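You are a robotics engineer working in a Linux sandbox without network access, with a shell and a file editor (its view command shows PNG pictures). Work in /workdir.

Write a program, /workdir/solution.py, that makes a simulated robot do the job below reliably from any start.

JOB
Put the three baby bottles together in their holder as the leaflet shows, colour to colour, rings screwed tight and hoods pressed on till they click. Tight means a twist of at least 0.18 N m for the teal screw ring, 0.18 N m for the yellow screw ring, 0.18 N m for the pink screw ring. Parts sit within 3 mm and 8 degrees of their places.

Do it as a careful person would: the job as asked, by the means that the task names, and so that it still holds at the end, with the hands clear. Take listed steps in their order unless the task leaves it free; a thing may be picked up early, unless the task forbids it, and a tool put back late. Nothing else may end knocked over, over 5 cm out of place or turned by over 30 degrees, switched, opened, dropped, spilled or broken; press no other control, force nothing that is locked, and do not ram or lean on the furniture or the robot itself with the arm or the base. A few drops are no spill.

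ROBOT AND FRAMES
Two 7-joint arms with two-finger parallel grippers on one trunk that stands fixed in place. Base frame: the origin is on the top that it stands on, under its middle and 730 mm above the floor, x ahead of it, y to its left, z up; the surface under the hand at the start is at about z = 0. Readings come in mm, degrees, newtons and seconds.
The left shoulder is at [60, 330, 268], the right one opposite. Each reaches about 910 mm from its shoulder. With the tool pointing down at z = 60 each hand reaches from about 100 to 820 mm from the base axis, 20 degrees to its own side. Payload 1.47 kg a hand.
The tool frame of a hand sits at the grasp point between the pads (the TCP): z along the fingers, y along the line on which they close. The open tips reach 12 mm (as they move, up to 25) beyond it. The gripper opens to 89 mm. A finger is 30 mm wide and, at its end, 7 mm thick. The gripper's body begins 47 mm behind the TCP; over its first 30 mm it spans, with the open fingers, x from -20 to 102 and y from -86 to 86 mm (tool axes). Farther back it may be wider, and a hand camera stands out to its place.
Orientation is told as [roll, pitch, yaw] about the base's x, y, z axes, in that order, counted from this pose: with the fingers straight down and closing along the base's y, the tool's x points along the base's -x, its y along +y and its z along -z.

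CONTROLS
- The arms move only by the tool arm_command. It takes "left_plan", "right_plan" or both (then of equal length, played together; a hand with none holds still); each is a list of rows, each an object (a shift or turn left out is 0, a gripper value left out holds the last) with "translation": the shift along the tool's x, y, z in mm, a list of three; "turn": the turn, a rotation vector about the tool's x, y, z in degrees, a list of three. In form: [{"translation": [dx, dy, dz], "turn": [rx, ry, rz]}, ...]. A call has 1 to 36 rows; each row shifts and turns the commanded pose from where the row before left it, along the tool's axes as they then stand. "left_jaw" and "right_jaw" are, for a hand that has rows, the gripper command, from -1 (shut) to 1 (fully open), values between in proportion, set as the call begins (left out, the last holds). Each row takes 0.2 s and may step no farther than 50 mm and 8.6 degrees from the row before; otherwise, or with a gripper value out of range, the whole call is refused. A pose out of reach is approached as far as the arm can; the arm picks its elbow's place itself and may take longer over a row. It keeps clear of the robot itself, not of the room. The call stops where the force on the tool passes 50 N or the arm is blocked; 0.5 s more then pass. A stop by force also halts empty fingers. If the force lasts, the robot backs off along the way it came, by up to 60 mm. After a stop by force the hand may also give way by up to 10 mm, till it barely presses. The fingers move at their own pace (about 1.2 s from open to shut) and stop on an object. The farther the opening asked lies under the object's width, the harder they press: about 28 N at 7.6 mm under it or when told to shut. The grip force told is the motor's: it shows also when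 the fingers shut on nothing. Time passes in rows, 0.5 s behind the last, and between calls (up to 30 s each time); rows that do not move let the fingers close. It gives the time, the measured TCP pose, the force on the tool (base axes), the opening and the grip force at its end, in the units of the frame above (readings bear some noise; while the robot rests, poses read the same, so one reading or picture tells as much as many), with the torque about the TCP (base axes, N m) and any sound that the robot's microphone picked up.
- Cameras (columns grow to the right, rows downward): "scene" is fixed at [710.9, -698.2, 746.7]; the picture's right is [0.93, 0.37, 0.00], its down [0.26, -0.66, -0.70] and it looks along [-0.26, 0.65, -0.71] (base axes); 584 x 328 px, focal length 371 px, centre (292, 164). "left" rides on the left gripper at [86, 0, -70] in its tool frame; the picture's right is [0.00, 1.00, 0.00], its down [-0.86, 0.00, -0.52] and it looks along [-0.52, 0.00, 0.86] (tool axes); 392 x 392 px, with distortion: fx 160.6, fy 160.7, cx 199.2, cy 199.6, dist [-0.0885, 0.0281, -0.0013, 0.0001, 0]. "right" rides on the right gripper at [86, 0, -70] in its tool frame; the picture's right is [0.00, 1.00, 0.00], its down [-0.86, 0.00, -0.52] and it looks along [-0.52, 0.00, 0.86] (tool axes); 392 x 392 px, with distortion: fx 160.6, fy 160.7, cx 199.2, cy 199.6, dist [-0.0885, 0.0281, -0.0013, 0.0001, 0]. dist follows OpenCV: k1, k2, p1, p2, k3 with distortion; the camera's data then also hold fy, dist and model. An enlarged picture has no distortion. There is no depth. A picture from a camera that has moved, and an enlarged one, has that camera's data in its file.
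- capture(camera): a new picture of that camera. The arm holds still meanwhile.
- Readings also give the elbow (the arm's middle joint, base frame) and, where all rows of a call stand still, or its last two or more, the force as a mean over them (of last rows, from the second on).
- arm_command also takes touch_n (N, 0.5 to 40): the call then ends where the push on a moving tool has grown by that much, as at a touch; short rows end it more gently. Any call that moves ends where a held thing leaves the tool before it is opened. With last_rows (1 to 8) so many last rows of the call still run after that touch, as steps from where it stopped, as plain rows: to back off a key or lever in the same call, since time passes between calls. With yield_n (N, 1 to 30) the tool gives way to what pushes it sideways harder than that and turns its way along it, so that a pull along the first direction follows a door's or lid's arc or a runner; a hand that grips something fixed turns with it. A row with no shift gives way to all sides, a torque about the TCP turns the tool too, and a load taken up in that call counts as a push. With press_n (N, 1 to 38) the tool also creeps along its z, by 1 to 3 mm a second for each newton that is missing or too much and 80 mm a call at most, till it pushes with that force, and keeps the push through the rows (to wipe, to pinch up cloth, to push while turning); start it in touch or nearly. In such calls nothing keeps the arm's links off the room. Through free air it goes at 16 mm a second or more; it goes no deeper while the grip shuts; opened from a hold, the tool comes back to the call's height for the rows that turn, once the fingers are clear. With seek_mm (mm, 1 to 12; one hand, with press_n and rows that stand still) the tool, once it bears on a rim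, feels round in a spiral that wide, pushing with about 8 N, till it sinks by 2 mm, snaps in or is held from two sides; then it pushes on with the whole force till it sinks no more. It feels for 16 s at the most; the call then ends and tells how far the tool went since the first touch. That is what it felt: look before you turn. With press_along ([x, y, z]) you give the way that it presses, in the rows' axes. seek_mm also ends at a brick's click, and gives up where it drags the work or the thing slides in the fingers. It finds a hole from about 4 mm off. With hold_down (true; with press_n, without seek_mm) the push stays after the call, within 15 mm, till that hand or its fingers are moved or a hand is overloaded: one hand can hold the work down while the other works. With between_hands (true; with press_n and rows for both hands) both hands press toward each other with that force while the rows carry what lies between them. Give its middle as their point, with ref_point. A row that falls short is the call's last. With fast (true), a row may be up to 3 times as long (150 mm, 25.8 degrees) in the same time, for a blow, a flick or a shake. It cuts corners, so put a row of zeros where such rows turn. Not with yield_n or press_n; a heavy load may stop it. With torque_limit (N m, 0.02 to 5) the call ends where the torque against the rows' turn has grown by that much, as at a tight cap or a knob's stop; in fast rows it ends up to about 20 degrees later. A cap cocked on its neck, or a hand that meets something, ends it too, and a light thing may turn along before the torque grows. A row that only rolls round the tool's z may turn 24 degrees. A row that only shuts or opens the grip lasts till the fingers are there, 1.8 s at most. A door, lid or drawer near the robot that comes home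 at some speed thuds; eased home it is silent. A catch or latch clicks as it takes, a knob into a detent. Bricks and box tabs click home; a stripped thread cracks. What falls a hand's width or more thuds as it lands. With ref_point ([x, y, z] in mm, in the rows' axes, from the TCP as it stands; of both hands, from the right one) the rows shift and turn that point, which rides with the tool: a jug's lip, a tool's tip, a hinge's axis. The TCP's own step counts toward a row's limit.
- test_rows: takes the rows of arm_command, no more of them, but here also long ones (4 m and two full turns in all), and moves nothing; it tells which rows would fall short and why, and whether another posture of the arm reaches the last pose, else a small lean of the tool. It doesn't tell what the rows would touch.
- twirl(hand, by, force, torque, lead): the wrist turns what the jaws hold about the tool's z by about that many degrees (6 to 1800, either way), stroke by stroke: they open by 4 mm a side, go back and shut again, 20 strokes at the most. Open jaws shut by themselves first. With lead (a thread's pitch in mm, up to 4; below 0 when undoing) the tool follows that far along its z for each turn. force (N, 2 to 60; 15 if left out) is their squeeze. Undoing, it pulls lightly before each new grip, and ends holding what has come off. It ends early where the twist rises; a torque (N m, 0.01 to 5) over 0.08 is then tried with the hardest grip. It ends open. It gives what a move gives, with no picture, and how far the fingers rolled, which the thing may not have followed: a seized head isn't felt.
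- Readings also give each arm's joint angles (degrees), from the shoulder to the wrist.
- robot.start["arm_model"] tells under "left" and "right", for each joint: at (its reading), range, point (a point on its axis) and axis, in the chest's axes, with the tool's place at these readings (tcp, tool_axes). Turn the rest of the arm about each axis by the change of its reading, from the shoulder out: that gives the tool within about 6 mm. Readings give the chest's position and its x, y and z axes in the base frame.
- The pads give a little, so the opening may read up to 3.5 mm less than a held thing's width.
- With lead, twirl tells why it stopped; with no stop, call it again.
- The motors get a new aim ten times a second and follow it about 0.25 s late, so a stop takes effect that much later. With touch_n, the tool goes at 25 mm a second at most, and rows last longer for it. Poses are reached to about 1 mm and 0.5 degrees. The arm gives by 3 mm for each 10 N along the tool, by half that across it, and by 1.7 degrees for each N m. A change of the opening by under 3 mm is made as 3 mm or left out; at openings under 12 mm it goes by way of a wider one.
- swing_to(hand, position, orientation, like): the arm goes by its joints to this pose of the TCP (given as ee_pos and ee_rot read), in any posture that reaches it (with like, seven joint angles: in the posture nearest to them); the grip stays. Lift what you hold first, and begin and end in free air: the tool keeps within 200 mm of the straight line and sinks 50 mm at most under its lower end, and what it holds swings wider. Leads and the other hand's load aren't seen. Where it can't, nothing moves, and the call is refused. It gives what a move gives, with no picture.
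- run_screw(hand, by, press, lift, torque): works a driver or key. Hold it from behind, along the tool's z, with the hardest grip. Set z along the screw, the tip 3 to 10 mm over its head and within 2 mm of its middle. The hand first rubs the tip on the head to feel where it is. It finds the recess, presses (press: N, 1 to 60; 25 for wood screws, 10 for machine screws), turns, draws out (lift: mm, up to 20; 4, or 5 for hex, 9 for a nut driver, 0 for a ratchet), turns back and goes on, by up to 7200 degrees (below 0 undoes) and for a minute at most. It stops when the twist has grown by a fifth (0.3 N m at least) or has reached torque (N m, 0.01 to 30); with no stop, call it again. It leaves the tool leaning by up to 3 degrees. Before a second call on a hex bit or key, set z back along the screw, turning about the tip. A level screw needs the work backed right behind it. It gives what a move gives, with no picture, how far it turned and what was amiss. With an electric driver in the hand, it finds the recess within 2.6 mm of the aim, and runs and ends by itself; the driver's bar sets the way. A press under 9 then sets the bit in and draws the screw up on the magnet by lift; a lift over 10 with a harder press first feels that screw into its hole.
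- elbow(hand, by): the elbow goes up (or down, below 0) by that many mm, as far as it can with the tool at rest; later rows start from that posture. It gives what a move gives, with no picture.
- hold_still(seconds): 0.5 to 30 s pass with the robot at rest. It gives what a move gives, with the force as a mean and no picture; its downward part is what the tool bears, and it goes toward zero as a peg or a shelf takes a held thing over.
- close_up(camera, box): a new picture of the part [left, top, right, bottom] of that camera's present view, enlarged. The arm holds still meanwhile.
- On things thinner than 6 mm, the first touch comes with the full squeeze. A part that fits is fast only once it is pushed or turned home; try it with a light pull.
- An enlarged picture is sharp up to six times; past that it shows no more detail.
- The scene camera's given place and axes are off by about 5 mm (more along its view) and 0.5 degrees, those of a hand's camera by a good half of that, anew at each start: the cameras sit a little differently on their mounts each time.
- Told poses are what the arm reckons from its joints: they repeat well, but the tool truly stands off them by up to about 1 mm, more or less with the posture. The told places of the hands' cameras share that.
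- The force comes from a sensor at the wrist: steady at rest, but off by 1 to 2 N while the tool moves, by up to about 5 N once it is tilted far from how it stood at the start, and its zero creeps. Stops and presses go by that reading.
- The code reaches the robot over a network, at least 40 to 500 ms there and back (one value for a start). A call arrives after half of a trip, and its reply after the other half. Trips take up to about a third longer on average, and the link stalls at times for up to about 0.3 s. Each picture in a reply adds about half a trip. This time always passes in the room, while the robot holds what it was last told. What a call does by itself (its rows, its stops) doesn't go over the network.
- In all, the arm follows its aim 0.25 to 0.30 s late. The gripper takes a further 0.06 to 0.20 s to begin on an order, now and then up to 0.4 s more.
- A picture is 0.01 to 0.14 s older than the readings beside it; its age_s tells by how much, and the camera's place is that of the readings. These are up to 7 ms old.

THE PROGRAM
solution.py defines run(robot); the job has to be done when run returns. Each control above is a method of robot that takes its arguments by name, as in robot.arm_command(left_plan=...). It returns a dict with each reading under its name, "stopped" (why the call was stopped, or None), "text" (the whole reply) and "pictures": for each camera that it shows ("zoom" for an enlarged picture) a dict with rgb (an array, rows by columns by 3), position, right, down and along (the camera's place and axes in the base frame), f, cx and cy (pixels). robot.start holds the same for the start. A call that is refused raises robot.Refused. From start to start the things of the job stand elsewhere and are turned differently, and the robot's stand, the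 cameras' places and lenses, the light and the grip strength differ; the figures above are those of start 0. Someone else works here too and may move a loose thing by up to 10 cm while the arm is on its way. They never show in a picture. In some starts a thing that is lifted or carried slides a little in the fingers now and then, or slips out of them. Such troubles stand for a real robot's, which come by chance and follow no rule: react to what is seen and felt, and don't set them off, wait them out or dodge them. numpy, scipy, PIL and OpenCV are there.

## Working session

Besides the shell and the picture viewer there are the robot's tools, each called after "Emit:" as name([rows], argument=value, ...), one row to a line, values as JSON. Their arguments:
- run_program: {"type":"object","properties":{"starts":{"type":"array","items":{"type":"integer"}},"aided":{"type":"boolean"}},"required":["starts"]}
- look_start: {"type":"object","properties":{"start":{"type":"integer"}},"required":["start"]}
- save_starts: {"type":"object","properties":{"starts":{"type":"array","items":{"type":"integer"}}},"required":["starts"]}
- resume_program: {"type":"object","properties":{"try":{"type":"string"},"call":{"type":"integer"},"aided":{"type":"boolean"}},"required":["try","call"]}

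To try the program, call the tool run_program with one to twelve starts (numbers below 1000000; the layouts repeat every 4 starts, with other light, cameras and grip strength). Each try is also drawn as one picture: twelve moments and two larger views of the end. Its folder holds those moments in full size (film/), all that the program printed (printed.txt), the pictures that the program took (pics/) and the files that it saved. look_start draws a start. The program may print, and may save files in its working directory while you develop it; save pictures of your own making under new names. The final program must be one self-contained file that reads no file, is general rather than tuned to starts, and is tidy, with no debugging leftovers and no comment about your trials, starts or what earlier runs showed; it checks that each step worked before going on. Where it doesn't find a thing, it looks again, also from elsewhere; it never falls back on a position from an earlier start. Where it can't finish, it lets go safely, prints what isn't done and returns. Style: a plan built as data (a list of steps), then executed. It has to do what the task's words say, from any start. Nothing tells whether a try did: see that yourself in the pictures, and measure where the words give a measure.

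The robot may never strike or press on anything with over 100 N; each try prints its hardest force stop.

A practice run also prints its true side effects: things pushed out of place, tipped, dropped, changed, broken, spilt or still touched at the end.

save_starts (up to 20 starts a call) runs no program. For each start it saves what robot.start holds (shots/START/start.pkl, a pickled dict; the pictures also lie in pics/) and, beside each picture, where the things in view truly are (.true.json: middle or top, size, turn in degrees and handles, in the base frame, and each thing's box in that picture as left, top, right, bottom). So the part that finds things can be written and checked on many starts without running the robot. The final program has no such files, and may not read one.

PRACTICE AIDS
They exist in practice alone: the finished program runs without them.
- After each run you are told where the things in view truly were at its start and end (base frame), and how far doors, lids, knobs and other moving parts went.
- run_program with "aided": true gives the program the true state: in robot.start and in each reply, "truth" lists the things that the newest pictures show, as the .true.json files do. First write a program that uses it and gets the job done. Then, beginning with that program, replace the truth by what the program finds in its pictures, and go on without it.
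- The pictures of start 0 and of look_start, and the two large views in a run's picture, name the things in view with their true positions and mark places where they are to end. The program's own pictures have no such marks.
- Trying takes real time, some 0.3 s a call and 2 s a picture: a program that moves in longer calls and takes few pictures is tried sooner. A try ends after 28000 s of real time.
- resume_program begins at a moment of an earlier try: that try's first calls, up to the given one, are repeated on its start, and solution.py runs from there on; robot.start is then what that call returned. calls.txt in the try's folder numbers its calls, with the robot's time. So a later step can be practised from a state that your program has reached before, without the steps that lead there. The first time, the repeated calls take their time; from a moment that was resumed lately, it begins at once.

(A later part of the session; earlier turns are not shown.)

Emit:
run_program(starts=[122,123,124,125,126,127,128,129,130,131,132,133])

```text
start 122: the program ran to its end; ended at 847 s after 563 calls; force stops 0; side effects: none; picture: runs/051_start122/film.png
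truly, at the start (base frame, mm): bottle holder middle [404.0, -66.0, 26.0], turned 135.0 degrees; teal vented bottle middle [577.0, -317.0, 57.0], turned 135.0 degrees; vent tube middle [595.0, -180.0, 43.0], turned 135.0 degrees; bottle nipple middle [200.0, 34.0, 29.0], turned 135.0 degrees; yellow vented bottle middle [637.0, -378.0, 57.0], turned 135.0 degrees; vent tube middle [655.0, -240.0, 43.0], turned 135.0 degrees; bottle nipple middle [140.0, 94.0, 29.0], turned 135.0 degrees; pink vented bottle middle [517.0, -257.0, 57.0], turned 135.0 degrees; vent tube middle [715.0, -300.0, 43.0], turned 135.0 degrees; bottle nipple middle [80.0, 154.0, 29.0], turned 135.0 degrees; teal screw ring middle [140.0, 214.0, 20.0], turned 45.0 degrees; teal bottle hood middle [324.0, 157.0, 33.0], turned 45.0 degrees; yellow screw ring middle [260.0, 94.0, 20.0], turned 45.0 degrees; yellow bottle hood middle [264.0, 217.0, 33.0], turned 45.0 degrees; pink screw ring middle [200.0, 154.0, 20.0], turned 45.0 degrees; pink bottle hood middle [204.0, 278.0, 33.0], turned 45.0 degrees
truly, at the end (base frame, mm): bottle holder middle [404.0, -65.0, 26.0], turned 135.0 degrees; teal vented bottle middle [464.0, -126.0, 63.0], turned 163.0 degrees; bottle nipple middle [464.0, -126.0, 135.0], turned 55.0 degrees; yellow vented bottle middle [405.0, -64.0, 63.0], turned 176.0 degrees; bottle nipple middle [405.0, -63.0, 135.0], turned 46.0 degrees; pink vented bottle middle [344.0, -3.0, 63.0], turned 145.0 degrees; teal screw ring middle [464.0, -126.0, 111.0], turned 5.0 degrees; teal bottle hood middle [464.0, -126.0, 137.0], turned 0.0 degrees; yellow screw ring middle [405.0, -64.0, 111.0], turned 35.0 degrees; yellow bottle hood middle [405.0, -64.0, 137.0], turned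 -105.0 degrees; pink screw ring middle [344.0, -3.0, 111.0], turned -40.0 degrees; pink bottle hood middle [344.0, -3.0, 137.0], turned -75.0 degrees; grey project board middle [433.0, -38.0, 23.0], turned 135.0 degrees; baby bottle leaflet middle [250.0, -276.0, 133.0], turned 138.0 degrees
Next: find the parts.
Next: stand the teal bottle in its hole.
Next: stand the yellow bottle in its hole.
Next: stand the pink bottle in its hole.
Next: put a vent into the teal bottle.
Next: put a vent into the yellow bottle.
Next: put a vent into the pink bottle.
Next: set a nipple on the teal bottle.
Next: set a nipple on the yellow bottle.
Trouble: the right hand stopped: stopped in row 2 (right hand): the held thing left the tool; the commanded pose is now the measured one.
Next: set a nipple on the yellow bottle.
Trouble: the nipple for the yellow bottle is not where it was.
Next: set a nipple on the yellow bottle.
Next: set a nipple on the pink bottle.
Next: set the teal ring on.
Next: screw the teal ring down.
Next: tighten the teal ring.
The teal ring took a twist of 0.30 N m.
Next: set the yellow ring on.
Next: screw the yellow ring down.
Next: tighten the yellow ring.
The yellow ring took a twist of 0.28 N m.
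Next: set the pink ring on.
Next: screw the pink ring down.
Next: tighten the pink ring.
The pink ring took a twist of 0.28 N m.
Next: set the teal hood on.
Next: press the teal hood till it clicks.
Next: set the yellow hood on.
Next: press the yellow hood till it clicks.
Next: set the pink hood on.
Next: press the pink hood till it clicks.
All three bottles are put together.

start 123: the program ran to its end; ended at 754 s after 518 calls; force stops 0; side effects: none; picture: runs/051_start123/film.png
truly, at the start (base frame, mm): bottle holder middle [443.0, 129.0, 26.0], turned 89.0 degrees; teal vented bottle middle [383.0, -170.0, 57.0], turned 89.0 degrees; vent tube middle [494.0, -87.0, 43.0], turned 89.0 degrees; bottle nipple middle [371.0, 345.0, 29.0], turned 89.0 degrees; yellow vented bottle middle [382.0, -255.0, 57.0], turned 89.0 degrees; vent tube middle [493.0, -172.0, 43.0], turned 89.0 degrees; bottle nipple middle [373.0, 430.0, 29.0], turned 89.0 degrees; pink vented bottle middle [384.0, -85.0, 57.0], turned 89.0 degrees; vent tube middle [492.0, -257.0, 43.0], turned 89.0 degrees; bottle nipple middle [374.0, 515.0, 29.0], turned 89.0 degrees; teal screw ring middle [459.0, 514.0, 20.0], turned -1.0 degrees; teal bottle hood middle [546.0, 343.0, 33.0], turned -1.0 degrees; yellow screw ring middle [456.0, 344.0, 20.0], turned -1.0 degrees; yellow bottle hood middle [548.0, 428.0, 33.0], turned -1.0 degrees; pink screw ring middle [458.0, 429.0, 20.0], turned -1.0 degrees; pink bottle hood middle [549.0, 513.0, 33.0], turned -1.0 degrees
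truly, at the end (base frame, mm): bottle holder middle [443.0, 129.0, 26.0], turned 89.0 degrees; teal vented bottle middle [441.0, 43.0, 63.0], turned 86.0 degrees; vent tube middle [441.0, 43.0, 85.0], turned 71.0 degrees; bottle nipple middle [441.0, 43.0, 135.0], turned 55.0 degrees; yellow vented bottle middle [443.0, 128.0, 63.0], turned 99.0 degrees; vent tube middle [443.0, 128.0, 85.0], turned 70.0 degrees; pink vented bottle middle [445.0, 214.0, 63.0], turned 162.0 degrees; vent tube middle [445.0, 214.0, 85.0], turned -139.0 degrees; teal screw ring middle [441.0, 43.0, 111.0], turned -101.0 degrees; teal bottle hood middle [441.0, 43.0, 137.0], turned -15.0 degrees; yellow screw ring middle [443.0, 128.0, 111.0], turned -101.0 degrees; yellow bottle hood middle [443.0, 128.0, 137.0], turned -121.0 degrees; pink bottle hood middle [445.0, 214.0, 137.0], turned -91.0 degrees; grey project board middle [483.0, 129.0, 23.0], turned 89.0 degrees; baby bottle leaflet middle [171.0, -24.0, 133.0], turned 94.0 degrees
Next: find the parts.
Next: stand the teal bottle in its hole.
Next: stand the yellow bottle in its hole.
Next: stand the pink bottle in its hole.
Next: put a vent into the teal bottle.
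Next: put a vent into the yellow bottle.
Next: put a vent into the pink bottle.
Next: set a nipple on the teal bottle.
Next: set a nipple on the yellow bottle.
Next: set a nipple on the pink bottle.
Next: set the teal ring on.
Next: screw the teal ring down.
Next: tighten the teal ring.
The teal ring took a twist of 0.30 N m.
Next: set the yellow ring on.
Next: screw the yellow ring down.
Next: tighten the yellow ring.
The yellow ring took a twist of 0.30 N m.
Next: set the pink ring on.
Next: screw the pink ring down.
Next: tighten the pink ring.
The pink ring took a twist of 0.28 N m.
Next: set the teal hood on.
Next: press the teal hood till it clicks.
Next: set the yellow hood on.
Next: press the yellow hood till it clicks.
Next: set the pink hood on.
Next: press the pink hood till it clicks.
All three bottles are put together.

start 124: the program ran to its end; ended at 868 s after 508 calls; force stops 0; side effects: none; picture: runs/051_start124/film.png
truly, at the start (base frame, mm): bottle holder middle [439.0, -38.0, 26.0], turned 90.0 degrees; teal vented bottle middle [382.0, -337.0, 57.0], turned 90.0 degrees; vent tube middle [492.0, -253.0, 43.0], turned 90.0 degrees; bottle nipple middle [365.0, 178.0, 29.0], turned 90.0 degrees; yellow vented bottle middle [381.0, -422.0, 57.0], turned 90.0 degrees; vent tube middle [492.0, -338.0, 43.0], turned 90.0 degrees; bottle nipple middle [366.0, 263.0, 29.0], turned 90.0 degrees; pink vented bottle middle [382.0, -252.0, 57.0], turned 90.0 degrees; vent tube middle [491.0, -423.0, 43.0], turned 90.0 degrees; bottle nipple middle [366.0, 348.0, 29.0], turned 90.0 degrees; teal screw ring middle [451.0, 347.0, 20.0], turned 0.0 degrees; teal bottle hood middle [540.0, 176.0, 33.0], turned 0.0 degrees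; yellow screw ring middle [450.0, 177.0, 20.0], turned 0.0 degrees; yellow bottle hood middle [541.0, 261.0, 33.0], turned 0.0 degrees; pink screw ring middle [451.0, 262.0, 20.0], turned 0.0 degrees; pink bottle hood middle [541.0, 346.0, 33.0], turned 0.0 degrees
truly, at the end (base frame, mm): bottle holder middle [439.0, -38.0, 26.0], turned 90.0 degrees; teal vented bottle middle [439.0, -124.0, 63.0], turned 93.0 degrees; vent tube middle [439.0, -124.0, 85.0], turned 92.0 degrees; bottle nipple middle [439.0, -124.0, 135.0], turned 55.0 degrees; yellow vented bottle middle [440.0, -39.0, 63.0], turned 76.0 degrees; vent tube middle [440.0, -39.0, 85.0], turned 76.0 degrees; pink vented bottle middle [441.0, 47.0, 63.0], turned 72.0 degrees; vent tube middle [441.0, 47.0, 85.0], turned 133.0 degrees; teal screw ring middle [439.0, -124.0, 111.0], turned -7.0 degrees; teal bottle hood middle [439.0, -124.0, 137.0], turned -44.0 degrees; yellow screw ring middle [440.0, -39.0, 111.0], turned -5.0 degrees; yellow bottle hood middle [440.0, -39.0, 137.0], turned -30.0 degrees; pink screw ring middle [441.0, 47.0, 111.0], turned -59.0 degrees; pink bottle hood middle [441.0, 47.0, 137.0], turned -30.0 degrees; grey project board middle [479.0, -38.0, 23.0], turned 90.0 degrees; baby bottle leaflet middle [162.0, -47.0, 133.0], turned 92.0 degrees
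Next: find the parts.
Next: stand the teal bottle in its hole.
Next: stand the yellow bottle in its hole.
Next: stand the pink bottle in its hole.
Next: put a vent into the teal bottle.
Next: put a vent into the yellow bottle.
Next: put a vent into the pink bottle.
Next: set a nipple on the teal bottle.
Next: set a nipple on the yellow bottle.
Next: set a nipple on the pink bottle.
Next: set the teal ring on.
Next: screw the teal ring down.
Next: tighten the teal ring.
The teal ring took a twist of 0.31 N m.
Next: set the yellow ring on.
Next: screw the yellow ring down.
Next: tighten the yellow ring.
The yellow ring took a twist of 0.29 N m.
Next: set the pink ring on.
Next: screw the pink ring down.
Next: tighten the pink ring.
The pink ring took a twist of 0.33 N m.
Next: set the teal hood on.
Next: press the teal hood till it clicks.
Next: set the yellow hood on.
Next: press the yellow hood till it clicks.
Next: set the pink hood on.
Next: press the pink hood till it clicks.
All three bottles are put together.

start 125: the program ran to its end; ended at 806 s after 545 calls; force stops 0; side effects: none; picture: runs/051_start125/film.png
truly, at the start (base frame, mm): bottle holder middle [431.0, 17.0, 26.0], turned 91.0 degrees; teal vented bottle middle [379.0, -283.0, 57.0], turned 91.0 degrees; vent tube middle [489.0, -197.0, 43.0], turned 91.0 degrees; bottle nipple middle [354.0, 232.0, 29.0], turned 91.0 degrees; yellow vented bottle middle [380.0, -368.0, 57.0], turned 91.0 degrees; vent tube middle [489.0, -282.0, 43.0], turned 91.0 degrees; bottle nipple middle [353.0, 317.0, 29.0], turned 91.0 degrees; pink vented bottle middle [379.0, -198.0, 57.0], turned 91.0 degrees; vent tube middle [490.0, -367.0, 43.0], turned 91.0 degrees; bottle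 nipple middle [352.0, 402.0, 29.0], turned 91.0 degrees; teal screw ring middle [437.0, 402.0, 20.0], turned 1.0 degrees; teal bottle hood middle [529.0, 233.0, 33.0], turned 1.0 degrees; yellow screw ring middle [439.0, 232.0, 20.0], turned 1.0 degrees; yellow bottle hood middle [528.0, 318.0, 33.0], turned 1.0 degrees; pink screw ring middle [438.0, 317.0, 20.0], turned 1.0 degrees; pink bottle hood middle [527.0, 403.0, 33.0], turned 1.0 degrees
truly, at the end (base frame, mm): bottle holder middle [431.0, 17.0, 26.0], turned 91.0 degrees; teal vented bottle middle [432.0, -70.0, 63.0], turned 90.0 degrees; vent tube middle [432.0, -71.0, 85.0], turned 91.0 degrees; yellow vented bottle middle [431.0, 16.0, 63.0], turned 72.0 degrees; vent tube middle [431.0, 16.0, 85.0], turned 41.0 degrees; pink vented bottle middle [430.0, 102.0, 63.0], turned 76.0 degrees; teal screw ring middle [432.0, -70.0, 111.0], turned -97.0 degrees; teal bottle hood middle [432.0, -70.0, 137.0], turned -44.0 degrees; yellow bottle hood middle [431.0, 16.0, 137.0], turned -29.0 degrees; pink bottle hood middle [430.0, 102.0, 137.0], turned -44.0 degrees; grey project board middle [471.0, 18.0, 23.0], turned 91.0 degrees; baby bottle leaflet middle [159.0, -19.0, 133.0], turned 90.0 degrees; toddler t-shirt middle [342.0, -638.0, 35.0], its own corners (two of the hem, then the upper outer ends) [[435.0, -614.0, 4.0], [342.0, -608.0, 1.0], [266.0, -573.0, 3.0], [374.0, -734.0, 1.0]], the middle of its top edge [251.0, -679.0, 9.0], 22% lying open
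Next: find the parts.
Next: stand the teal bottle in its hole.
Next: stand the yellow bottle in its hole.
Next: stand the pink bottle in its hole.
Next: put a vent into the teal bottle.
Next: put a vent into the yellow bottle.
Trouble: the right hand stopped: stopped in row 4 (right hand): the held thing left the tool; the commanded pose is now the measured one.
Next: put a vent into the yellow bottle.
Next: put a vent into the pink bottle.
Next: set a nipple on the teal bottle.
Next: set a nipple on the yellow bottle.
Next: set a nipple on the pink bottle.
Next: set the teal ring on.
Next: screw the teal ring down.
Next: tighten the teal ring.
The teal ring took a twist of 0.31 N m.
Next: set the yellow ring on.
Next: screw the yellow ring down.
Next: tighten the yellow ring.
The yellow ring took a twist of 0.29 N m.
Next: set the pink ring on.
Next: screw the pink ring down.
Next: tighten the pink ring.
The pink ring took a twist of 0.31 N m.
Next: set the teal hood on.
Next: press the teal hood till it clicks.
Next: set the yellow hood on.
Next: press the yellow hood till it clicks.
Next: set the pink hood on.
Next: press the pink hood till it clicks.
All three bottles are put together.

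start 126: the program ran to its end; ended at 742 s after 537 calls; force stops 0; side effects: none; picture: runs/051_start126/film.png
truly, at the start (base frame, mm): bottle holder middle [404.0, -66.0, 26.0], turned 135.0 degrees; teal vented bottle middle [577.0, -317.0, 57.0], turned 135.0 degrees; vent tube middle [595.0, -180.0, 43.0], turned 135.0 degrees; bottle nipple middle [200.0, 34.0, 29.0], turned 135.0 degrees; yellow vented bottle middle [637.0, -378.0, 57.0], turned 135.0 degrees; vent tube middle [655.0, -240.0, 43.0], turned 135.0 degrees; bottle nipple middle [140.0, 94.0, 29.0], turned 135.0 degrees; pink vented bottle middle [517.0, -257.0, 57.0], turned 135.0 degrees; vent tube middle [715.0, -300.0, 43.0], turned 135.0 degrees; bottle nipple middle [80.0, 154.0, 29.0], turned 135.0 degrees; teal screw ring middle [140.0, 214.0, 20.0], turned 45.0 degrees; teal bottle hood middle [324.0, 157.0, 33.0], turned 45.0 degrees; yellow screw ring middle [260.0, 94.0, 20.0], turned 45.0 degrees; yellow bottle hood middle [264.0, 217.0, 33.0], turned 45.0 degrees; pink screw ring middle [200.0, 154.0, 20.0], turned 45.0 degrees; pink bottle hood middle [204.0, 278.0, 33.0], turned 45.0 degrees
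truly, at the end (base frame, mm): bottle holder middle [405.0, -66.0, 26.0], turned 135.0 degrees; teal vented bottle middle [465.0, -127.0, 63.0], turned 161.0 degrees; bottle nipple middle [465.0, -126.0, 135.0], turned 54.0 degrees; yellow vented bottle middle [405.0, -67.0, 63.0], turned 178.0 degrees; bottle nipple middle [404.0, -66.0, 135.0], turned 41.0 degrees; pink vented bottle middle [346.0, -5.0, 63.0], turned 152.0 degrees; teal screw ring middle [465.0, -127.0, 111.0], turned 2.0 degrees; teal bottle hood middle [465.0, -127.0, 137.0], turned 15.0 degrees; yellow screw ring middle [405.0, -67.0, 111.0], turned 34.0 degrees; yellow bottle hood middle [405.0, -67.0, 137.0], turned -105.0 degrees; pink screw ring middle [346.0, -5.0, 111.0], turned -35.0 degrees; pink bottle hood middle [346.0, -5.0, 137.0], turned -75.0 degrees; grey project board middle [433.0, -38.0, 23.0], turned 135.0 degrees; baby bottle leaflet middle [250.0, -276.0, 133.0], turned 138.0 degrees
Next: find the parts.
Next: stand the teal bottle in its hole.
Next: stand the yellow bottle in its hole.
Next: stand the pink bottle in its hole.
Next: put a vent into the teal bottle.
Next: put a vent into the yellow bottle.
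Next: put a vent into the pink bottle.
Next: set a nipple on the teal bottle.
Next: set a nipple on the yellow bottle.
Next: set a nipple on the pink bottle.
Next: set the teal ring on.
Next: screw the teal ring down.
Next: tighten the teal ring.
The teal ring took a twist of 0.29 N m.
Next: set the yellow ring on.
Next: screw the yellow ring down.
Next: tighten the yellow ring.
The yellow ring took a twist of 0.30 N m.
Next: set the pink ring on.
Next: screw the pink ring down.
Next: tighten the pink ring.
The pink ring took a twist of 0.28 N m.
Next: set the teal hood on.
Next: press the teal hood till it clicks.
Next: set the yellow hood on.
Next: press the yellow hood till it clicks.
Next: set the pink hood on.
Next: press the pink hood till it clicks.
All three bottles are put together.

start 127: the program ran to its end; ended at 790 s after 543 calls; force stops 0; side effects: none; picture: runs/051_start127/film.png
truly, at the start (base frame, mm): bottle holder middle [443.0, 129.0, 26.0], turned 89.0 degrees; teal vented bottle middle [383.0, -170.0, 57.0], turned 89.0 degrees; vent tube middle [494.0, -87.0, 43.0], turned 89.0 degrees; bottle nipple middle [371.0, 345.0, 29.0], turned 89.0 degrees; yellow vented bottle middle [382.0, -255.0, 57.0], turned 89.0 degrees; vent tube middle [493.0, -172.0, 43.0], turned 89.0 degrees; bottle nipple middle [373.0, 430.0, 29.0], turned 89.0 degrees; pink vented bottle middle [384.0, -85.0, 57.0], turned 89.0 degrees; vent tube middle [492.0, -257.0, 43.0], turned 89.0 degrees; bottle nipple middle [374.0, 515.0, 29.0], turned 89.0 degrees; teal screw ring middle [459.0, 514.0, 20.0], turned -1.0 degrees; teal bottle hood middle [546.0, 343.0, 33.0], turned -1.0 degrees; yellow screw ring middle [456.0, 344.0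, 20.0], turned -1.0 degrees; yellow bottle hood middle [548.0, 428.0, 33.0], turned -1.0 degrees; pink screw ring middle [458.0, 429.0, 20.0], turned -1.0 degrees; pink bottle hood middle [549.0, 513.0, 33.0], turned -1.0 degrees
truly, at the end (base frame, mm): bottle holder middle [443.0, 129.0, 26.0], turned 89.0 degrees; teal vented bottle middle [441.0, 44.0, 63.0], turned 93.0 degrees; vent tube middle [441.0, 44.0, 85.0], turned 78.0 degrees; bottle nipple middle [441.0, 44.0, 135.0], turned 64.0 degrees; yellow vented bottle middle [443.0, 130.0, 63.0], turned 101.0 degrees; vent tube middle [443.0, 130.0, 85.0], turned 73.0 degrees; bottle nipple middle [443.0, 131.0, 135.0], turned 43.0 degrees; pink vented bottle middle [444.0, 215.0, 63.0], turned 165.0 degrees; vent tube middle [445.0, 215.0, 85.0], turned -137.0 degrees; bottle nipple middle [445.0, 215.0, 135.0], turned -33.0 degrees; teal screw ring middle [441.0, 44.0, 111.0], turned -94.0 degrees; teal bottle hood middle [441.0, 44.0, 137.0], turned -16.0 degrees; yellow screw ring middle [443.0, 130.0, 111.0], turned -26.0 degrees; yellow bottle hood middle [443.0, 130.0, 137.0], turned -44.0 degrees; pink screw ring middle [444.0, 215.0, 111.0], turned -86.0 degrees; pink bottle hood middle [444.0, 215.0, 137.0], turned -90.0 degrees
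Next: find the parts.
Next: stand the teal bottle in its hole.
Next: stand the yellow bottle in its hole.
Next: stand the pink bottle in its hole.
Next: put a vent into the teal bottle.
Next: put a vent into the yellow bottle.
Next: put a vent into the pink bottle.
Next: set a nipple on the teal bottle.
Next: set a nipple on the yellow bottle.
Next: set a nipple on the pink bottle.
Trouble: the left hand stopped: stopped in row 2 (left hand): the held thing left the tool; the commanded pose is now the measured one.
Next: set a nipple on the pink bottle.
Next: set the teal ring on.
Next: screw the teal ring down.
Next: tighten the teal ring.
The teal ring took a twist of 0.29 N m.
Next: set the yellow ring on.
Next: screw the yellow ring down.
Next: tighten the yellow ring.
The yellow ring took a twist of 0.29 N m.
Next: set the pink ring on.
Next: screw the pink ring down.
Next: tighten the pink ring.
The pink ring took a twist of 0.32 N m.
Next: set the teal hood on.
Next: press the teal hood till it clicks.
Next: set the yellow hood on.
Next: press the yellow hood till it clicks.
Next: set the pink hood on.
Next: press the pink hood till it clicks.
All three bottles are put together.

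start 128: the program ran to its end; ended at 878 s after 504 calls; force stops 0; side effects: none; picture: runs/051_start128/film.png
truly, at the start (base frame, mm): bottle holder middle [439.0, -38.0, 26.0], turned 90.0 degrees; teal vented bottle middle [382.0, -337.0, 57.0], turned 90.0 degrees; vent tube middle [492.0, -253.0, 43.0], turned 90.0 degrees; bottle nipple middle [365.0, 178.0, 29.0], turned 90.0 degrees; yellow vented bottle middle [381.0, -422.0, 57.0], turned 90.0 degrees; vent tube middle [492.0, -338.0, 43.0], turned 90.0 degrees; bottle nipple middle [366.0, 263.0, 29.0], turned 90.0 degrees; pink vented bottle middle [382.0, -252.0, 57.0], turned 90.0 degrees; vent tube middle [491.0, -423.0, 43.0], turned 90.0 degrees; bottle nipple middle [366.0, 348.0, 29.0], turned 90.0 degrees; teal screw ring middle [451.0, 347.0, 20.0], turned 0.0 degrees; teal bottle hood middle [540.0, 176.0, 33.0], turned 0.0 degrees; yellow screw ring middle [450.0, 177.0, 20.0], turned 0.0 degrees; yellow bottle hood middle [541.0, 261.0, 33.0], turned 0.0 degrees; pink screw ring middle [451.0, 262.0, 20.0], turned 0.0 degrees; pink bottle hood middle [541.0, 346.0, 33.0], turned 0.0 degrees
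truly, at the end (base frame, mm): bottle holder middle [439.0, -38.0, 26.0], turned 90.0 degrees; teal vented bottle middle [438.0, -125.0, 63.0], turned 84.0 degrees; vent tube middle [438.0, -124.0, 85.0], turned 84.0 degrees; bottle nipple middle [438.0, -125.0, 135.0], turned 49.0 degrees; yellow vented bottle middle [439.0, -39.0, 63.0], turned 69.0 degrees; vent tube middle [439.0, -40.0, 85.0], turned 92.0 degrees; pink vented bottle middle [440.0, 47.0, 63.0], turned 70.0 degrees; vent tube middle [441.0, 47.0, 85.0], turned 161.0 degrees; teal screw ring middle [438.0, -125.0, 111.0], turned -12.0 degrees; teal bottle hood middle [438.0, -125.0, 137.0], turned -45.0 degrees; yellow screw ring middle [439.0, -39.0, 111.0], turned -12.0 degrees; yellow bottle hood middle [439.0, -39.0, 137.0], turned -30.0 degrees; pink screw ring middle [440.0, 47.0, 111.0], turned -61.0 degrees; pink bottle hood middle [440.0, 47.0, 137.0], turned -31.0 degrees; grey project board middle [479.0, -38.0, 23.0], turned 90.0 degrees; baby bottle leaflet middle [162.0, -47.0, 133.0], turned 92.0 degrees
Next: find the parts.
Next: stand the teal bottle in its hole.
Next: stand the yellow bottle in its hole.
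Next: stand the pink bottle in its hole.
Next: put a vent into the teal bottle.
Next: put a vent into the yellow bottle.
Next: put a vent into the pink bottle.
Next: set a nipple on the teal bottle.
Next: set a nipple on the yellow bottle.
Next: set a nipple on the pink bottle.
Next: set the teal ring on.
Next: screw the teal ring down.
Next: tighten the teal ring.
The teal ring took a twist of 0.28 N m.
Next: set the yellow ring on.
Next: screw the yellow ring down.
Next: tighten the yellow ring.
The yellow ring took a twist of 0.29 N m.
Next: set the pink ring on.
Next: screw the pink ring down.
Next: tighten the pink ring.
The pink ring took a twist of 0.29 N m.
Next: set the teal hood on.
Next: press the teal hood till it clicks.
Next: set the yellow hood on.
Next: press the yellow hood till it clicks.
Next: set the pink hood on.
Next: press the pink hood till it clicks.
All three bottles are put together.

start 129: the program ran to its end; ended at 832 s after 508 calls; force stops 0; side effects: none; picture: runs/051_start129/film.png
truly, at the start (base frame, mm): bottle holder middle [431.0, 17.0, 26.0], turned 91.0 degrees; teal vented bottle middle [379.0, -283.0, 57.0], turned 91.0 degrees; vent tube middle [489.0, -197.0, 43.0], turned 91.0 degrees; bottle nipple middle [354.0, 232.0, 29.0], turned 91.0 degrees; yellow vented bottle middle [380.0, -368.0, 57.0], turned 91.0 degrees; vent tube middle [489.0, -282.0, 43.0], turned 91.0 degrees; bottle nipple middle [353.0, 317.0, 29.0], turned 91.0 degrees; pink vented bottle middle [379.0, -198.0, 57.0], turned 91.0 degrees; vent tube middle [490.0, -367.0, 43.0], turned 91.0 degrees; bottle nipple middle [352.0, 402.0, 29.0], turned 91.0 degrees; teal screw ring middle [437.0, 402.0, 20.0], turned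 1.0 degrees; teal bottle hood middle [529.0, 233.0, 33.0], turned 1.0 degrees; yellow screw ring middle [439.0, 232.0, 20.0], turned 1.0 degrees; yellow bottle hood middle [528.0, 318.0, 33.0], turned 1.0 degrees; pink screw ring middle [438.0, 317.0, 20.0], turned 1.0 degrees; pink bottle hood middle [527.0, 403.0, 33.0], turned 1.0 degrees
truly, at the end (base frame, mm): bottle holder middle [432.0, 18.0, 26.0], turned 91.0 degrees; teal vented bottle middle [434.0, -67.0, 63.0], turned 94.0 degrees; vent tube middle [434.0, -67.0, 85.0], turned 102.0 degrees; yellow vented bottle middle [432.0, 17.0, 63.0], turned 75.0 degrees; vent tube middle [432.0, 17.0, 85.0], turned 75.0 degrees; pink vented bottle middle [431.0, 105.0, 63.0], turned 73.0 degrees; vent tube middle [431.0, 105.0, 85.0], turned 148.0 degrees; teal screw ring middle [434.0, -67.0, 111.0], turned -76.0 degrees; teal bottle hood middle [434.0, -67.0, 137.0], turned -44.0 degrees; yellow screw ring middle [432.0, 17.0, 111.0], turned -23.0 degrees; yellow bottle hood middle [432.0, 17.0, 137.0], turned -30.0 degrees; pink screw ring middle [431.0, 105.0, 111.0], turned -52.0 degrees; pink bottle hood middle [431.0, 105.0, 137.0], turned -45.0 degrees; grey project board middle [471.0, 18.0, 23.0], turned 91.0 degrees; baby bottle leaflet middle [159.0, -19.0, 133.0], turned 90.0 degrees; toddler t-shirt middle [342.0, -638.0, 35.0], its own corners (two of the hem, then the upper outer ends) [[435.0, -614.0, 4.0], [342.0, -608.0, 1.0], [266.0, -573.0, 3.0], [374.0, -734.0, 1.0]], the middle of its top edge [251.0, -679.0, 9.0], 22% lying open
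Next: find the parts.
Next: stand the teal bottle in its hole.
Next: stand the yellow bottle in its hole.
Next: stand the pink bottle in its hole.
Next: put a vent into the teal bottle.
Next: put a vent into the yellow bottle.
Next: put a vent into the pink bottle.
Next: set a nipple on the teal bottle.
Next: set a nipple on the yellow bottle.
Next: set a nipple on the pink bottle.
Next: set the teal ring on.
Next: screw the teal ring down.
Next: tighten the teal ring.
The teal ring took a twist of 0.28 N m.
Next: set the yellow ring on.
Next: screw the yellow ring down.
Next: tighten the yellow ring.
The yellow ring took a twist of 0.29 N m.
Next: set the pink ring on.
Next: screw the pink ring down.
Next: tighten the pink ring.
The pink ring took a twist of 0.28 N m.
Next: set the teal hood on.
Next: press the teal hood till it clicks.
Next: set the yellow hood on.
Next: press the yellow hood till it clicks.
Next: set the pink hood on.
Next: press the pink hood till it clicks.
All three bottles are put together.

start 130: the program ran to its end; ended at 942 s after 544 calls; force stops 0; side effects: none; picture: runs/051_start130/film.png
truly, at the start (base frame, mm): bottle holder middle [404.0, -66.0, 26.0], turned 135.0 degrees; teal vented bottle middle [577.0, -317.0, 57.0], turned 135.0 degrees; vent tube middle [595.0, -180.0, 43.0], turned 135.0 degrees; bottle nipple middle [200.0, 34.0, 29.0], turned 135.0 degrees; yellow vented bottle middle [637.0, -378.0, 57.0], turned 135.0 degrees; vent tube middle [655.0, -240.0, 43.0], turned 135.0 degrees; bottle nipple middle [140.0, 94.0, 29.0], turned 135.0 degrees; pink vented bottle middle [517.0, -257.0, 57.0], turned 135.0 degrees; vent tube middle [715.0, -300.0, 43.0], turned 135.0 degrees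; bottle nipple middle [80.0, 154.0, 29.0], turned 135.0 degrees; teal screw ring middle [140.0, 214.0, 20.0], turned 45.0 degrees; teal bottle hood middle [324.0, 157.0, 33.0], turned 45.0 degrees; yellow screw ring middle [260.0, 94.0, 20.0], turned 45.0 degrees; yellow bottle hood middle [264.0, 217.0, 33.0], turned 45.0 degrees; pink screw ring middle [200.0, 154.0, 20.0], turned 45.0 degrees; pink bottle hood middle [204.0, 278.0, 33.0], turned 45.0 degrees
truly, at the end (base frame, mm): bottle holder middle [405.0, -67.0, 26.0], turned 135.0 degrees; teal vented bottle middle [466.0, -127.0, 63.0], turned 165.0 degrees; yellow vented bottle middle [406.0, -67.0, 63.0], turned -178.0 degrees; pink vented bottle middle [345.0, -7.0, 63.0], turned 165.0 degrees; vent tube middle [345.0, -7.0, 85.0], turned 151.0 degrees; bottle nipple middle [345.0, -6.0, 135.0], turned 61.0 degrees; teal screw ring middle [466.0, -127.0, 111.0], turned 7.0 degrees; teal bottle hood middle [466.0, -127.0, 137.0], turned 0.0 degrees; yellow screw ring middle [406.0, -67.0, 111.0], turned 27.0 degrees; yellow bottle hood middle [406.0, -67.0, 137.0], turned -107.0 degrees; pink screw ring middle [345.0, -7.0, 111.0], turned -20.0 degrees; pink bottle hood middle [345.0, -7.0, 137.0], turned -75.0 degrees; grey project board middle [433.0, -38.0, 23.0], turned 135.0 degrees; baby bottle leaflet middle [250.0, -276.0, 133.0], turned 138.0 degrees
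Next: find the parts.
Next: stand the teal bottle in its hole.
Next: stand the yellow bottle in its hole.
Next: stand the pink bottle in its hole.
Trouble: the pink bottle is not where it was.
Next: stand the pink bottle in its hole.
Next: put a vent into the teal bottle.
Next: put a vent into the yellow bottle.
Next: put a vent into the pink bottle.
Next: set a nipple on the teal bottle.
Next: set a nipple on the yellow bottle.
Next: set a nipple on the pink bottle.
Trouble: the right hand stopped: stopped in row 2 (right hand): the held thing left the tool; the commanded pose is now the measured one.
Next: set a nipple on the pink bottle.
Next: set the teal ring on.
Next: screw the teal ring down.
Next: tighten the teal ring.
The teal ring took a twist of 0.30 N m.
Next: set the yellow ring on.
Next: screw the yellow ring down.
Next: tighten the yellow ring.
The yellow ring took a twist of 0.28 N m.
Next: set the pink ring on.
Next: screw the pink ring down.
Next: tighten the pink ring.
The pink ring took a twist of 0.28 N m.
Next: set the teal hood on.
Next: press the teal hood till it clicks.
Next: set the yellow hood on.
Next: press the yellow hood till it clicks.
Next: set the pink hood on.
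Next: press the pink hood till it clicks.
All three bottles are put together.

start 131: the program ran to its end; ended at 909 s after 564 calls; force stops 0; side effects: none; picture: runs/051_start131/film.png
truly, at the start (base frame, mm): bottle holder middle [443.0, 129.0, 26.0], turned 89.0 degrees; teal vented bottle middle [383.0, -170.0, 57.0], turned 89.0 degrees; vent tube middle [494.0, -87.0, 43.0], turned 89.0 degrees; bottle nipple middle [371.0, 345.0, 29.0], turned 89.0 degrees; yellow vented bottle middle [382.0, -255.0, 57.0], turned 89.0 degrees; vent tube middle [493.0, -172.0, 43.0], turned 89.0 degrees; bottle nipple middle [373.0, 430.0, 29.0], turned 89.0 degrees; pink vented bottle middle [384.0, -85.0, 57.0], turned 89.0 degrees; vent tube middle [492.0, -257.0, 43.0], turned 89.0 degrees; bottle nipple middle [374.0, 515.0, 29.0], turned 89.0 degrees; teal screw ring middle [459.0, 514.0, 20.0], turned -1.0 degrees; teal bottle hood middle [546.0, 343.0, 33.0], turned -1.0 degrees; yellow screw ring middle [456.0, 344.0, 20.0], turned -1.0 degrees; yellow bottle hood middle [548.0, 428.0, 33.0], turned -1.0 degrees; pink screw ring middle [458.0, 429.0, 20.0], turned -1.0 degrees; pink bottle hood middle [549.0, 513.0, 33.0], turned -1.0 degrees
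truly, at the end (base frame, mm): bottle holder middle [443.0, 130.0, 26.0], turned 89.0 degrees; teal vented bottle middle [441.0, 44.0, 63.0], turned 85.0 degrees; bottle nipple middle [442.0, 44.0, 135.0], turned 59.0 degrees; yellow vented bottle middle [443.0, 130.0, 63.0], turned 109.0 degrees; bottle nipple middle [444.0, 131.0, 135.0], turned -14.0 degrees; pink vented bottle middle [445.0, 217.0, 63.0], turned 166.0 degrees; bottle nipple middle [444.0, 217.0, 135.0], turned -1.0 degrees; teal screw ring middle [441.0, 44.0, 111.0], turned -100.0 degrees; teal bottle hood middle [441.0, 44.0, 137.0], turned -17.0 degrees; yellow screw ring middle [443.0, 130.0, 111.0], turned -3.0 degrees; yellow bottle hood middle [443.0, 130.0, 137.0], turned -161.0 degrees; pink screw ring middle [445.0, 217.0, 111.0], turned -28.0 degrees; pink bottle hood middle [445.0, 217.0, 137.0], turned -91.0 degrees; grey project board middle [483.0, 129.0, 23.0], turned 89.0 degrees; baby bottle leaflet middle [171.0, -24.0, 133.0], turned 94.0 degrees
Next: find the parts.
Next: stand the teal bottle in its hole.
Next: stand the yellow bottle in its hole.
Next: stand the pink bottle in its hole.
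Next: put a vent into the teal bottle.
Next: put a vent into the yellow bottle.
Next: put a vent into the pink bottle.
Next: set a nipple on the teal bottle.
Next: set a nipple on the yellow bottle.
Next: set a nipple on the pink bottle.
Next: set the teal ring on.
Next: screw the teal ring down.
Next: tighten the teal ring.
The teal ring took a twist of 0.29 N m.
Next: set the yellow ring on.
Next: screw the yellow ring down.
Next: tighten the yellow ring.
The yellow ring took a twist of 0.29 N m.
Next: set the pink ring on.
Trouble: the left hand stopped: stopped in row 1 (left hand): the held thing left the tool; the commanded pose is now the measured one.
Next: set the pink ring on.
Next: set the pink ring on.
Next: set the pink ring on.
Next: screw the pink ring down.
Next: tighten the pink ring.
The pink ring took a twist of 0.30 N m.
Next: set the teal hood on.
Next: press the teal hood till it clicks.
Next: set the yellow hood on.
Next: press the yellow hood till it clicks.
Next: set the pink hood on.
Next: press the pink hood till it clicks.
All three bottles are put together.

start 132: the program ran to its end; ended at 719 s after 507 calls; force stops 0; side effects: none; picture: runs/051_start132/film.png
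truly, at the start (base frame, mm): bottle holder middle [439.0, -38.0, 26.0], turned 90.0 degrees; teal vented bottle middle [382.0, -337.0, 57.0], turned 90.0 degrees; vent tube middle [492.0, -253.0, 43.0], turned 90.0 degrees; bottle nipple middle [365.0, 178.0, 29.0], turned 90.0 degrees; yellow vented bottle middle [381.0, -422.0, 57.0], turned 90.0 degrees; vent tube middle [492.0, -338.0, 43.0], turned 90.0 degrees; bottle nipple middle [366.0, 263.0, 29.0], turned 90.0 degrees; pink vented bottle middle [382.0, -252.0, 57.0], turned 90.0 degrees; vent tube middle [491.0, -423.0, 43.0], turned 90.0 degrees; bottle nipple middle [366.0, 348.0, 29.0], turned 90.0 degrees; teal screw ring middle [451.0, 347.0, 20.0], turned 0.0 degrees; teal bottle hood middle [540.0, 176.0, 33.0], turned 0.0 degrees; yellow screw ring middle [450.0, 177.0, 20.0], turned 0.0 degrees; yellow bottle hood middle [541.0, 261.0, 33.0], turned 0.0 degrees; pink screw ring middle [451.0, 262.0, 20.0], turned 0.0 degrees; pink bottle hood middle [541.0, 346.0, 33.0], turned 0.0 degrees
truly, at the end (base frame, mm): bottle holder middle [438.0, -38.0, 26.0], turned 89.0 degrees; teal vented bottle middle [437.0, -124.0, 63.0], turned 88.0 degrees; vent tube middle [437.0, -124.0, 85.0], turned 88.0 degrees; bottle nipple middle [437.0, -125.0, 135.0], turned 60.0 degrees; yellow vented bottle middle [438.0, -37.0, 63.0], turned 56.0 degrees; vent tube middle [438.0, -37.0, 85.0], turned 99.0 degrees; pink vented bottle middle [439.0, 48.0, 63.0], turned 74.0 degrees; vent tube middle [439.0, 48.0, 85.0], turned 163.0 degrees; teal screw ring middle [437.0, -124.0, 111.0], turned -7.0 degrees; teal bottle hood middle [437.0, -124.0, 137.0], turned -45.0 degrees; yellow screw ring middle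 [438.0, -37.0, 111.0], turned -10.0 degrees; yellow bottle hood middle [438.0, -37.0, 137.0], turned -29.0 degrees; pink screw ring middle [439.0, 48.0, 111.0], turned -55.0 degrees; pink bottle hood middle [439.0, 48.0, 137.0], turned -30.0 degrees; grey project board middle [479.0, -38.0, 23.0], turned 90.0 degrees; baby bottle leaflet middle [162.0, -47.0, 133.0], turned 92.0 degrees
Next: find the parts.
Next: stand the teal bottle in its hole.
Next: stand the yellow bottle in its hole.
Next: stand the pink bottle in its hole.
Next: put a vent into the teal bottle.
Next: put a vent into the yellow bottle.
Next: put a vent into the pink bottle.
Next: set a nipple on the teal bottle.
Next: set a nipple on the yellow bottle.
Next: set a nipple on the pink bottle.
Next: set the teal ring on.
Next: screw the teal ring down.
Next: tighten the teal ring.
The teal ring took a twist of 0.28 N m.
Next: set the yellow ring on.
Next: screw the yellow ring down.
Next: tighten the yellow ring.
The yellow ring took a twist of 0.28 N m.
Next: set the pink ring on.
Next: screw the pink ring down.
Next: tighten the pink ring.
The pink ring took a twist of 0.29 N m.
Next: set the teal hood on.
Next: press the teal hood till it clicks.
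Next: set the yellow hood on.
Next: press the yellow hood till it clicks.
Next: set the pink hood on.
Next: press the pink hood till it clicks.
All three bottles are put together.

start 133: the program ran to its end; ended at 703 s after 505 calls; force stops 0; side effects: none; picture: runs/051_start133/film.png
truly, at the start (base frame, mm): bottle holder middle [431.0, 17.0, 26.0], turned 91.0 degrees; teal vented bottle middle [379.0, -283.0, 57.0], turned 91.0 degrees; vent tube middle [489.0, -197.0, 43.0], turned 91.0 degrees; bottle nipple middle [354.0, 232.0, 29.0], turned 91.0 degrees; yellow vented bottle middle [380.0, -368.0, 57.0], turned 91.0 degrees; vent tube middle [489.0, -282.0, 43.0], turned 91.0 degrees; bottle nipple middle [353.0, 317.0, 29.0], turned 91.0 degrees; pink vented bottle middle [379.0, -198.0, 57.0], turned 91.0 degrees; vent tube middle [490.0, -367.0, 43.0], turned 91.0 degrees; bottle nipple middle [352.0, 402.0, 29.0], turned 91.0 degrees; teal screw ring middle [437.0, 402.0, 20.0], turned 1.0 degrees; teal bottle hood middle [529.0, 233.0, 33.0], turned 1.0 degrees; yellow screw ring middle [439.0, 232.0, 20.0], turned 1.0 degrees; yellow bottle hood middle [528.0, 318.0, 33.0], turned 1.0 degrees; pink screw ring middle [438.0, 317.0, 20.0], turned 1.0 degrees; pink bottle hood middle [527.0, 403.0, 33.0], turned 1.0 degrees
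truly, at the end (base frame, mm): bottle holder middle [431.0, 17.0, 26.0], turned 90.0 degrees; teal vented bottle middle [431.0, -69.0, 63.0], turned 89.0 degrees; vent tube middle [431.0, -69.0, 85.0], turned 89.0 degrees; yellow vented bottle middle [431.0, 18.0, 63.0], turned 74.0 degrees; vent tube middle [430.0, 19.0, 85.0], turned 77.0 degrees; pink vented bottle middle [430.0, 103.0, 63.0], turned 74.0 degrees; vent tube middle [430.0, 103.0, 85.0], turned 149.0 degrees; teal screw ring middle [431.0, -69.0, 111.0], turned -98.0 degrees; teal bottle hood middle [431.0, -69.0, 137.0], turned -45.0 degrees; yellow screw ring middle [431.0, 18.0, 111.0], turned -7.0 degrees; yellow bottle hood middle [431.0, 18.0, 137.0], turned -29.0 degrees; pink bottle hood middle [430.0, 103.0, 137.0], turned -44.0 degrees; grey project board middle [471.0, 18.0, 23.0], turned 91.0 degrees; baby bottle leaflet middle [159.0, -19.0, 133.0], turned 90.0 degrees; toddler t-shirt middle [342.0, -638.0, 35.0], its own corners (two of the hem, then the upper outer ends) [[435.0, -614.0, 4.0], [342.0, -608.0, 1.0], [266.0, -573.0, 3.0], [374.0, -734.0, 1.0]], the middle of its top edge [251.0, -679.0, 9.0], 22% lying open
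Next: find the parts.
Next: stand the teal bottle in its hole.
Next: stand the yellow bottle in its hole.
Next: stand the pink bottle in its hole.
Next: put a vent into the teal bottle.
Next: put a vent into the yellow bottle.
Next: put a vent into the pink bottle.
Next: set a nipple on the teal bottle.
Next: set a nipple on the yellow bottle.
Next: set a nipple on the pink bottle.
Next: set the teal ring on.
Next: screw the teal ring down.
Next: tighten the teal ring.
The teal ring took a twist of 0.29 N m.
Next: set the yellow ring on.
Next: screw the yellow ring down.
Next: tighten the yellow ring.
The yellow ring took a twist of 0.30 N m.
Next: set the pink ring on.
Next: screw the pink ring down.
Next: tighten the pink ring.
The pink ring took a twist of 0.31 N m.
Next: set the teal hood on.
Next: press the teal hood till it clicks.
Next: set the yellow hood on.
Next: press the yellow hood till it clicks.
Next: set the pink hood on.
Next: press the pink hood till it clicks.
All three bottles are put together.
```

```bash
cd /workdir; cmp solution.py /tmp/prev_solution.py && echo same; ls runs | tail -14; ls runs/051_start131 runs/051_start131/film; ls runs/051_start131/pics | wc -l; head -c 600 runs/051_start131/calls.txt; grep -n -i "hole\b.*=\|HOLE_\|PITCH" solution.py | head -20
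```

```text
same
050_start62
050_start63
051_start122
051_start123
051_start124
051_start125
051_start126
051_start127
051_start128
051_start129
051_start130
051_start131
051_start132
051_start133
runs/051_start131:
calls.txt
film
film.png
pics
printed.txt
solution.py

runs/051_start131/film:
00_0s.png
01_47s.png
02_70s.png
03_110s.png
04_161s.png
05_224s.png
06_277s.png
07_384s.png
08_531s.png
09_701s.png
10_781s.png
11_909s.png
268
1 0.3 s close_up
2 0.6 s close_up
3 0.9 s close_up
4 1.2 s close_up
5 11.9 s swing_to
6 12.1 s capture
7 12.5 s close_up
8 14.2 s arm_command
9 14.4 s close_up
10 16.1 s arm_command
11 16.3 s close_up
12 18.7 s swing_to
13 18.9 s close_up
14 22.7 s swing_to
15 25.6 s swing_to
16 25.8 s capture
17 26.2 s close_up
18 27.9 s arm_command
19 28.1 s close_up
20 29.8 s arm_command
21 30.0 s close_up
22 33.1 s swing_to
23 33.3 s close_up
24 36.7 s swing_to
25 36.9 s close_up
26 41.8 s swing_to
27 42.0 s close_up
28 43.6 s arm_command
29 47.0 s arm_command
30 47.2 s close_up
31 49.2 s arm_command
32 5024:HOLE_SPACING = 86.0
26:PITCH = 3.0
340:                           stage=SET if kind == "hole" else LOOSE, lost=True) for kind in KINDS for colour in COLOURS]
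1120:    whole, sizes = sizes.sum(), sizes * view.shows(patches)
1625:            hole.foot = before + row * HOLE_SPACING * round((hole.foot - before) @ row / HOLE_SPACING)
1645:            return outline_of(view_now, replace(hole, foot=foot), placing)
1714:            if part.kind != "hole" and part.stage <= SET and bench.base_of(part).stage > LOOSE:
2145:        sink = PITCH * (len(turns) - 1) / 12
```

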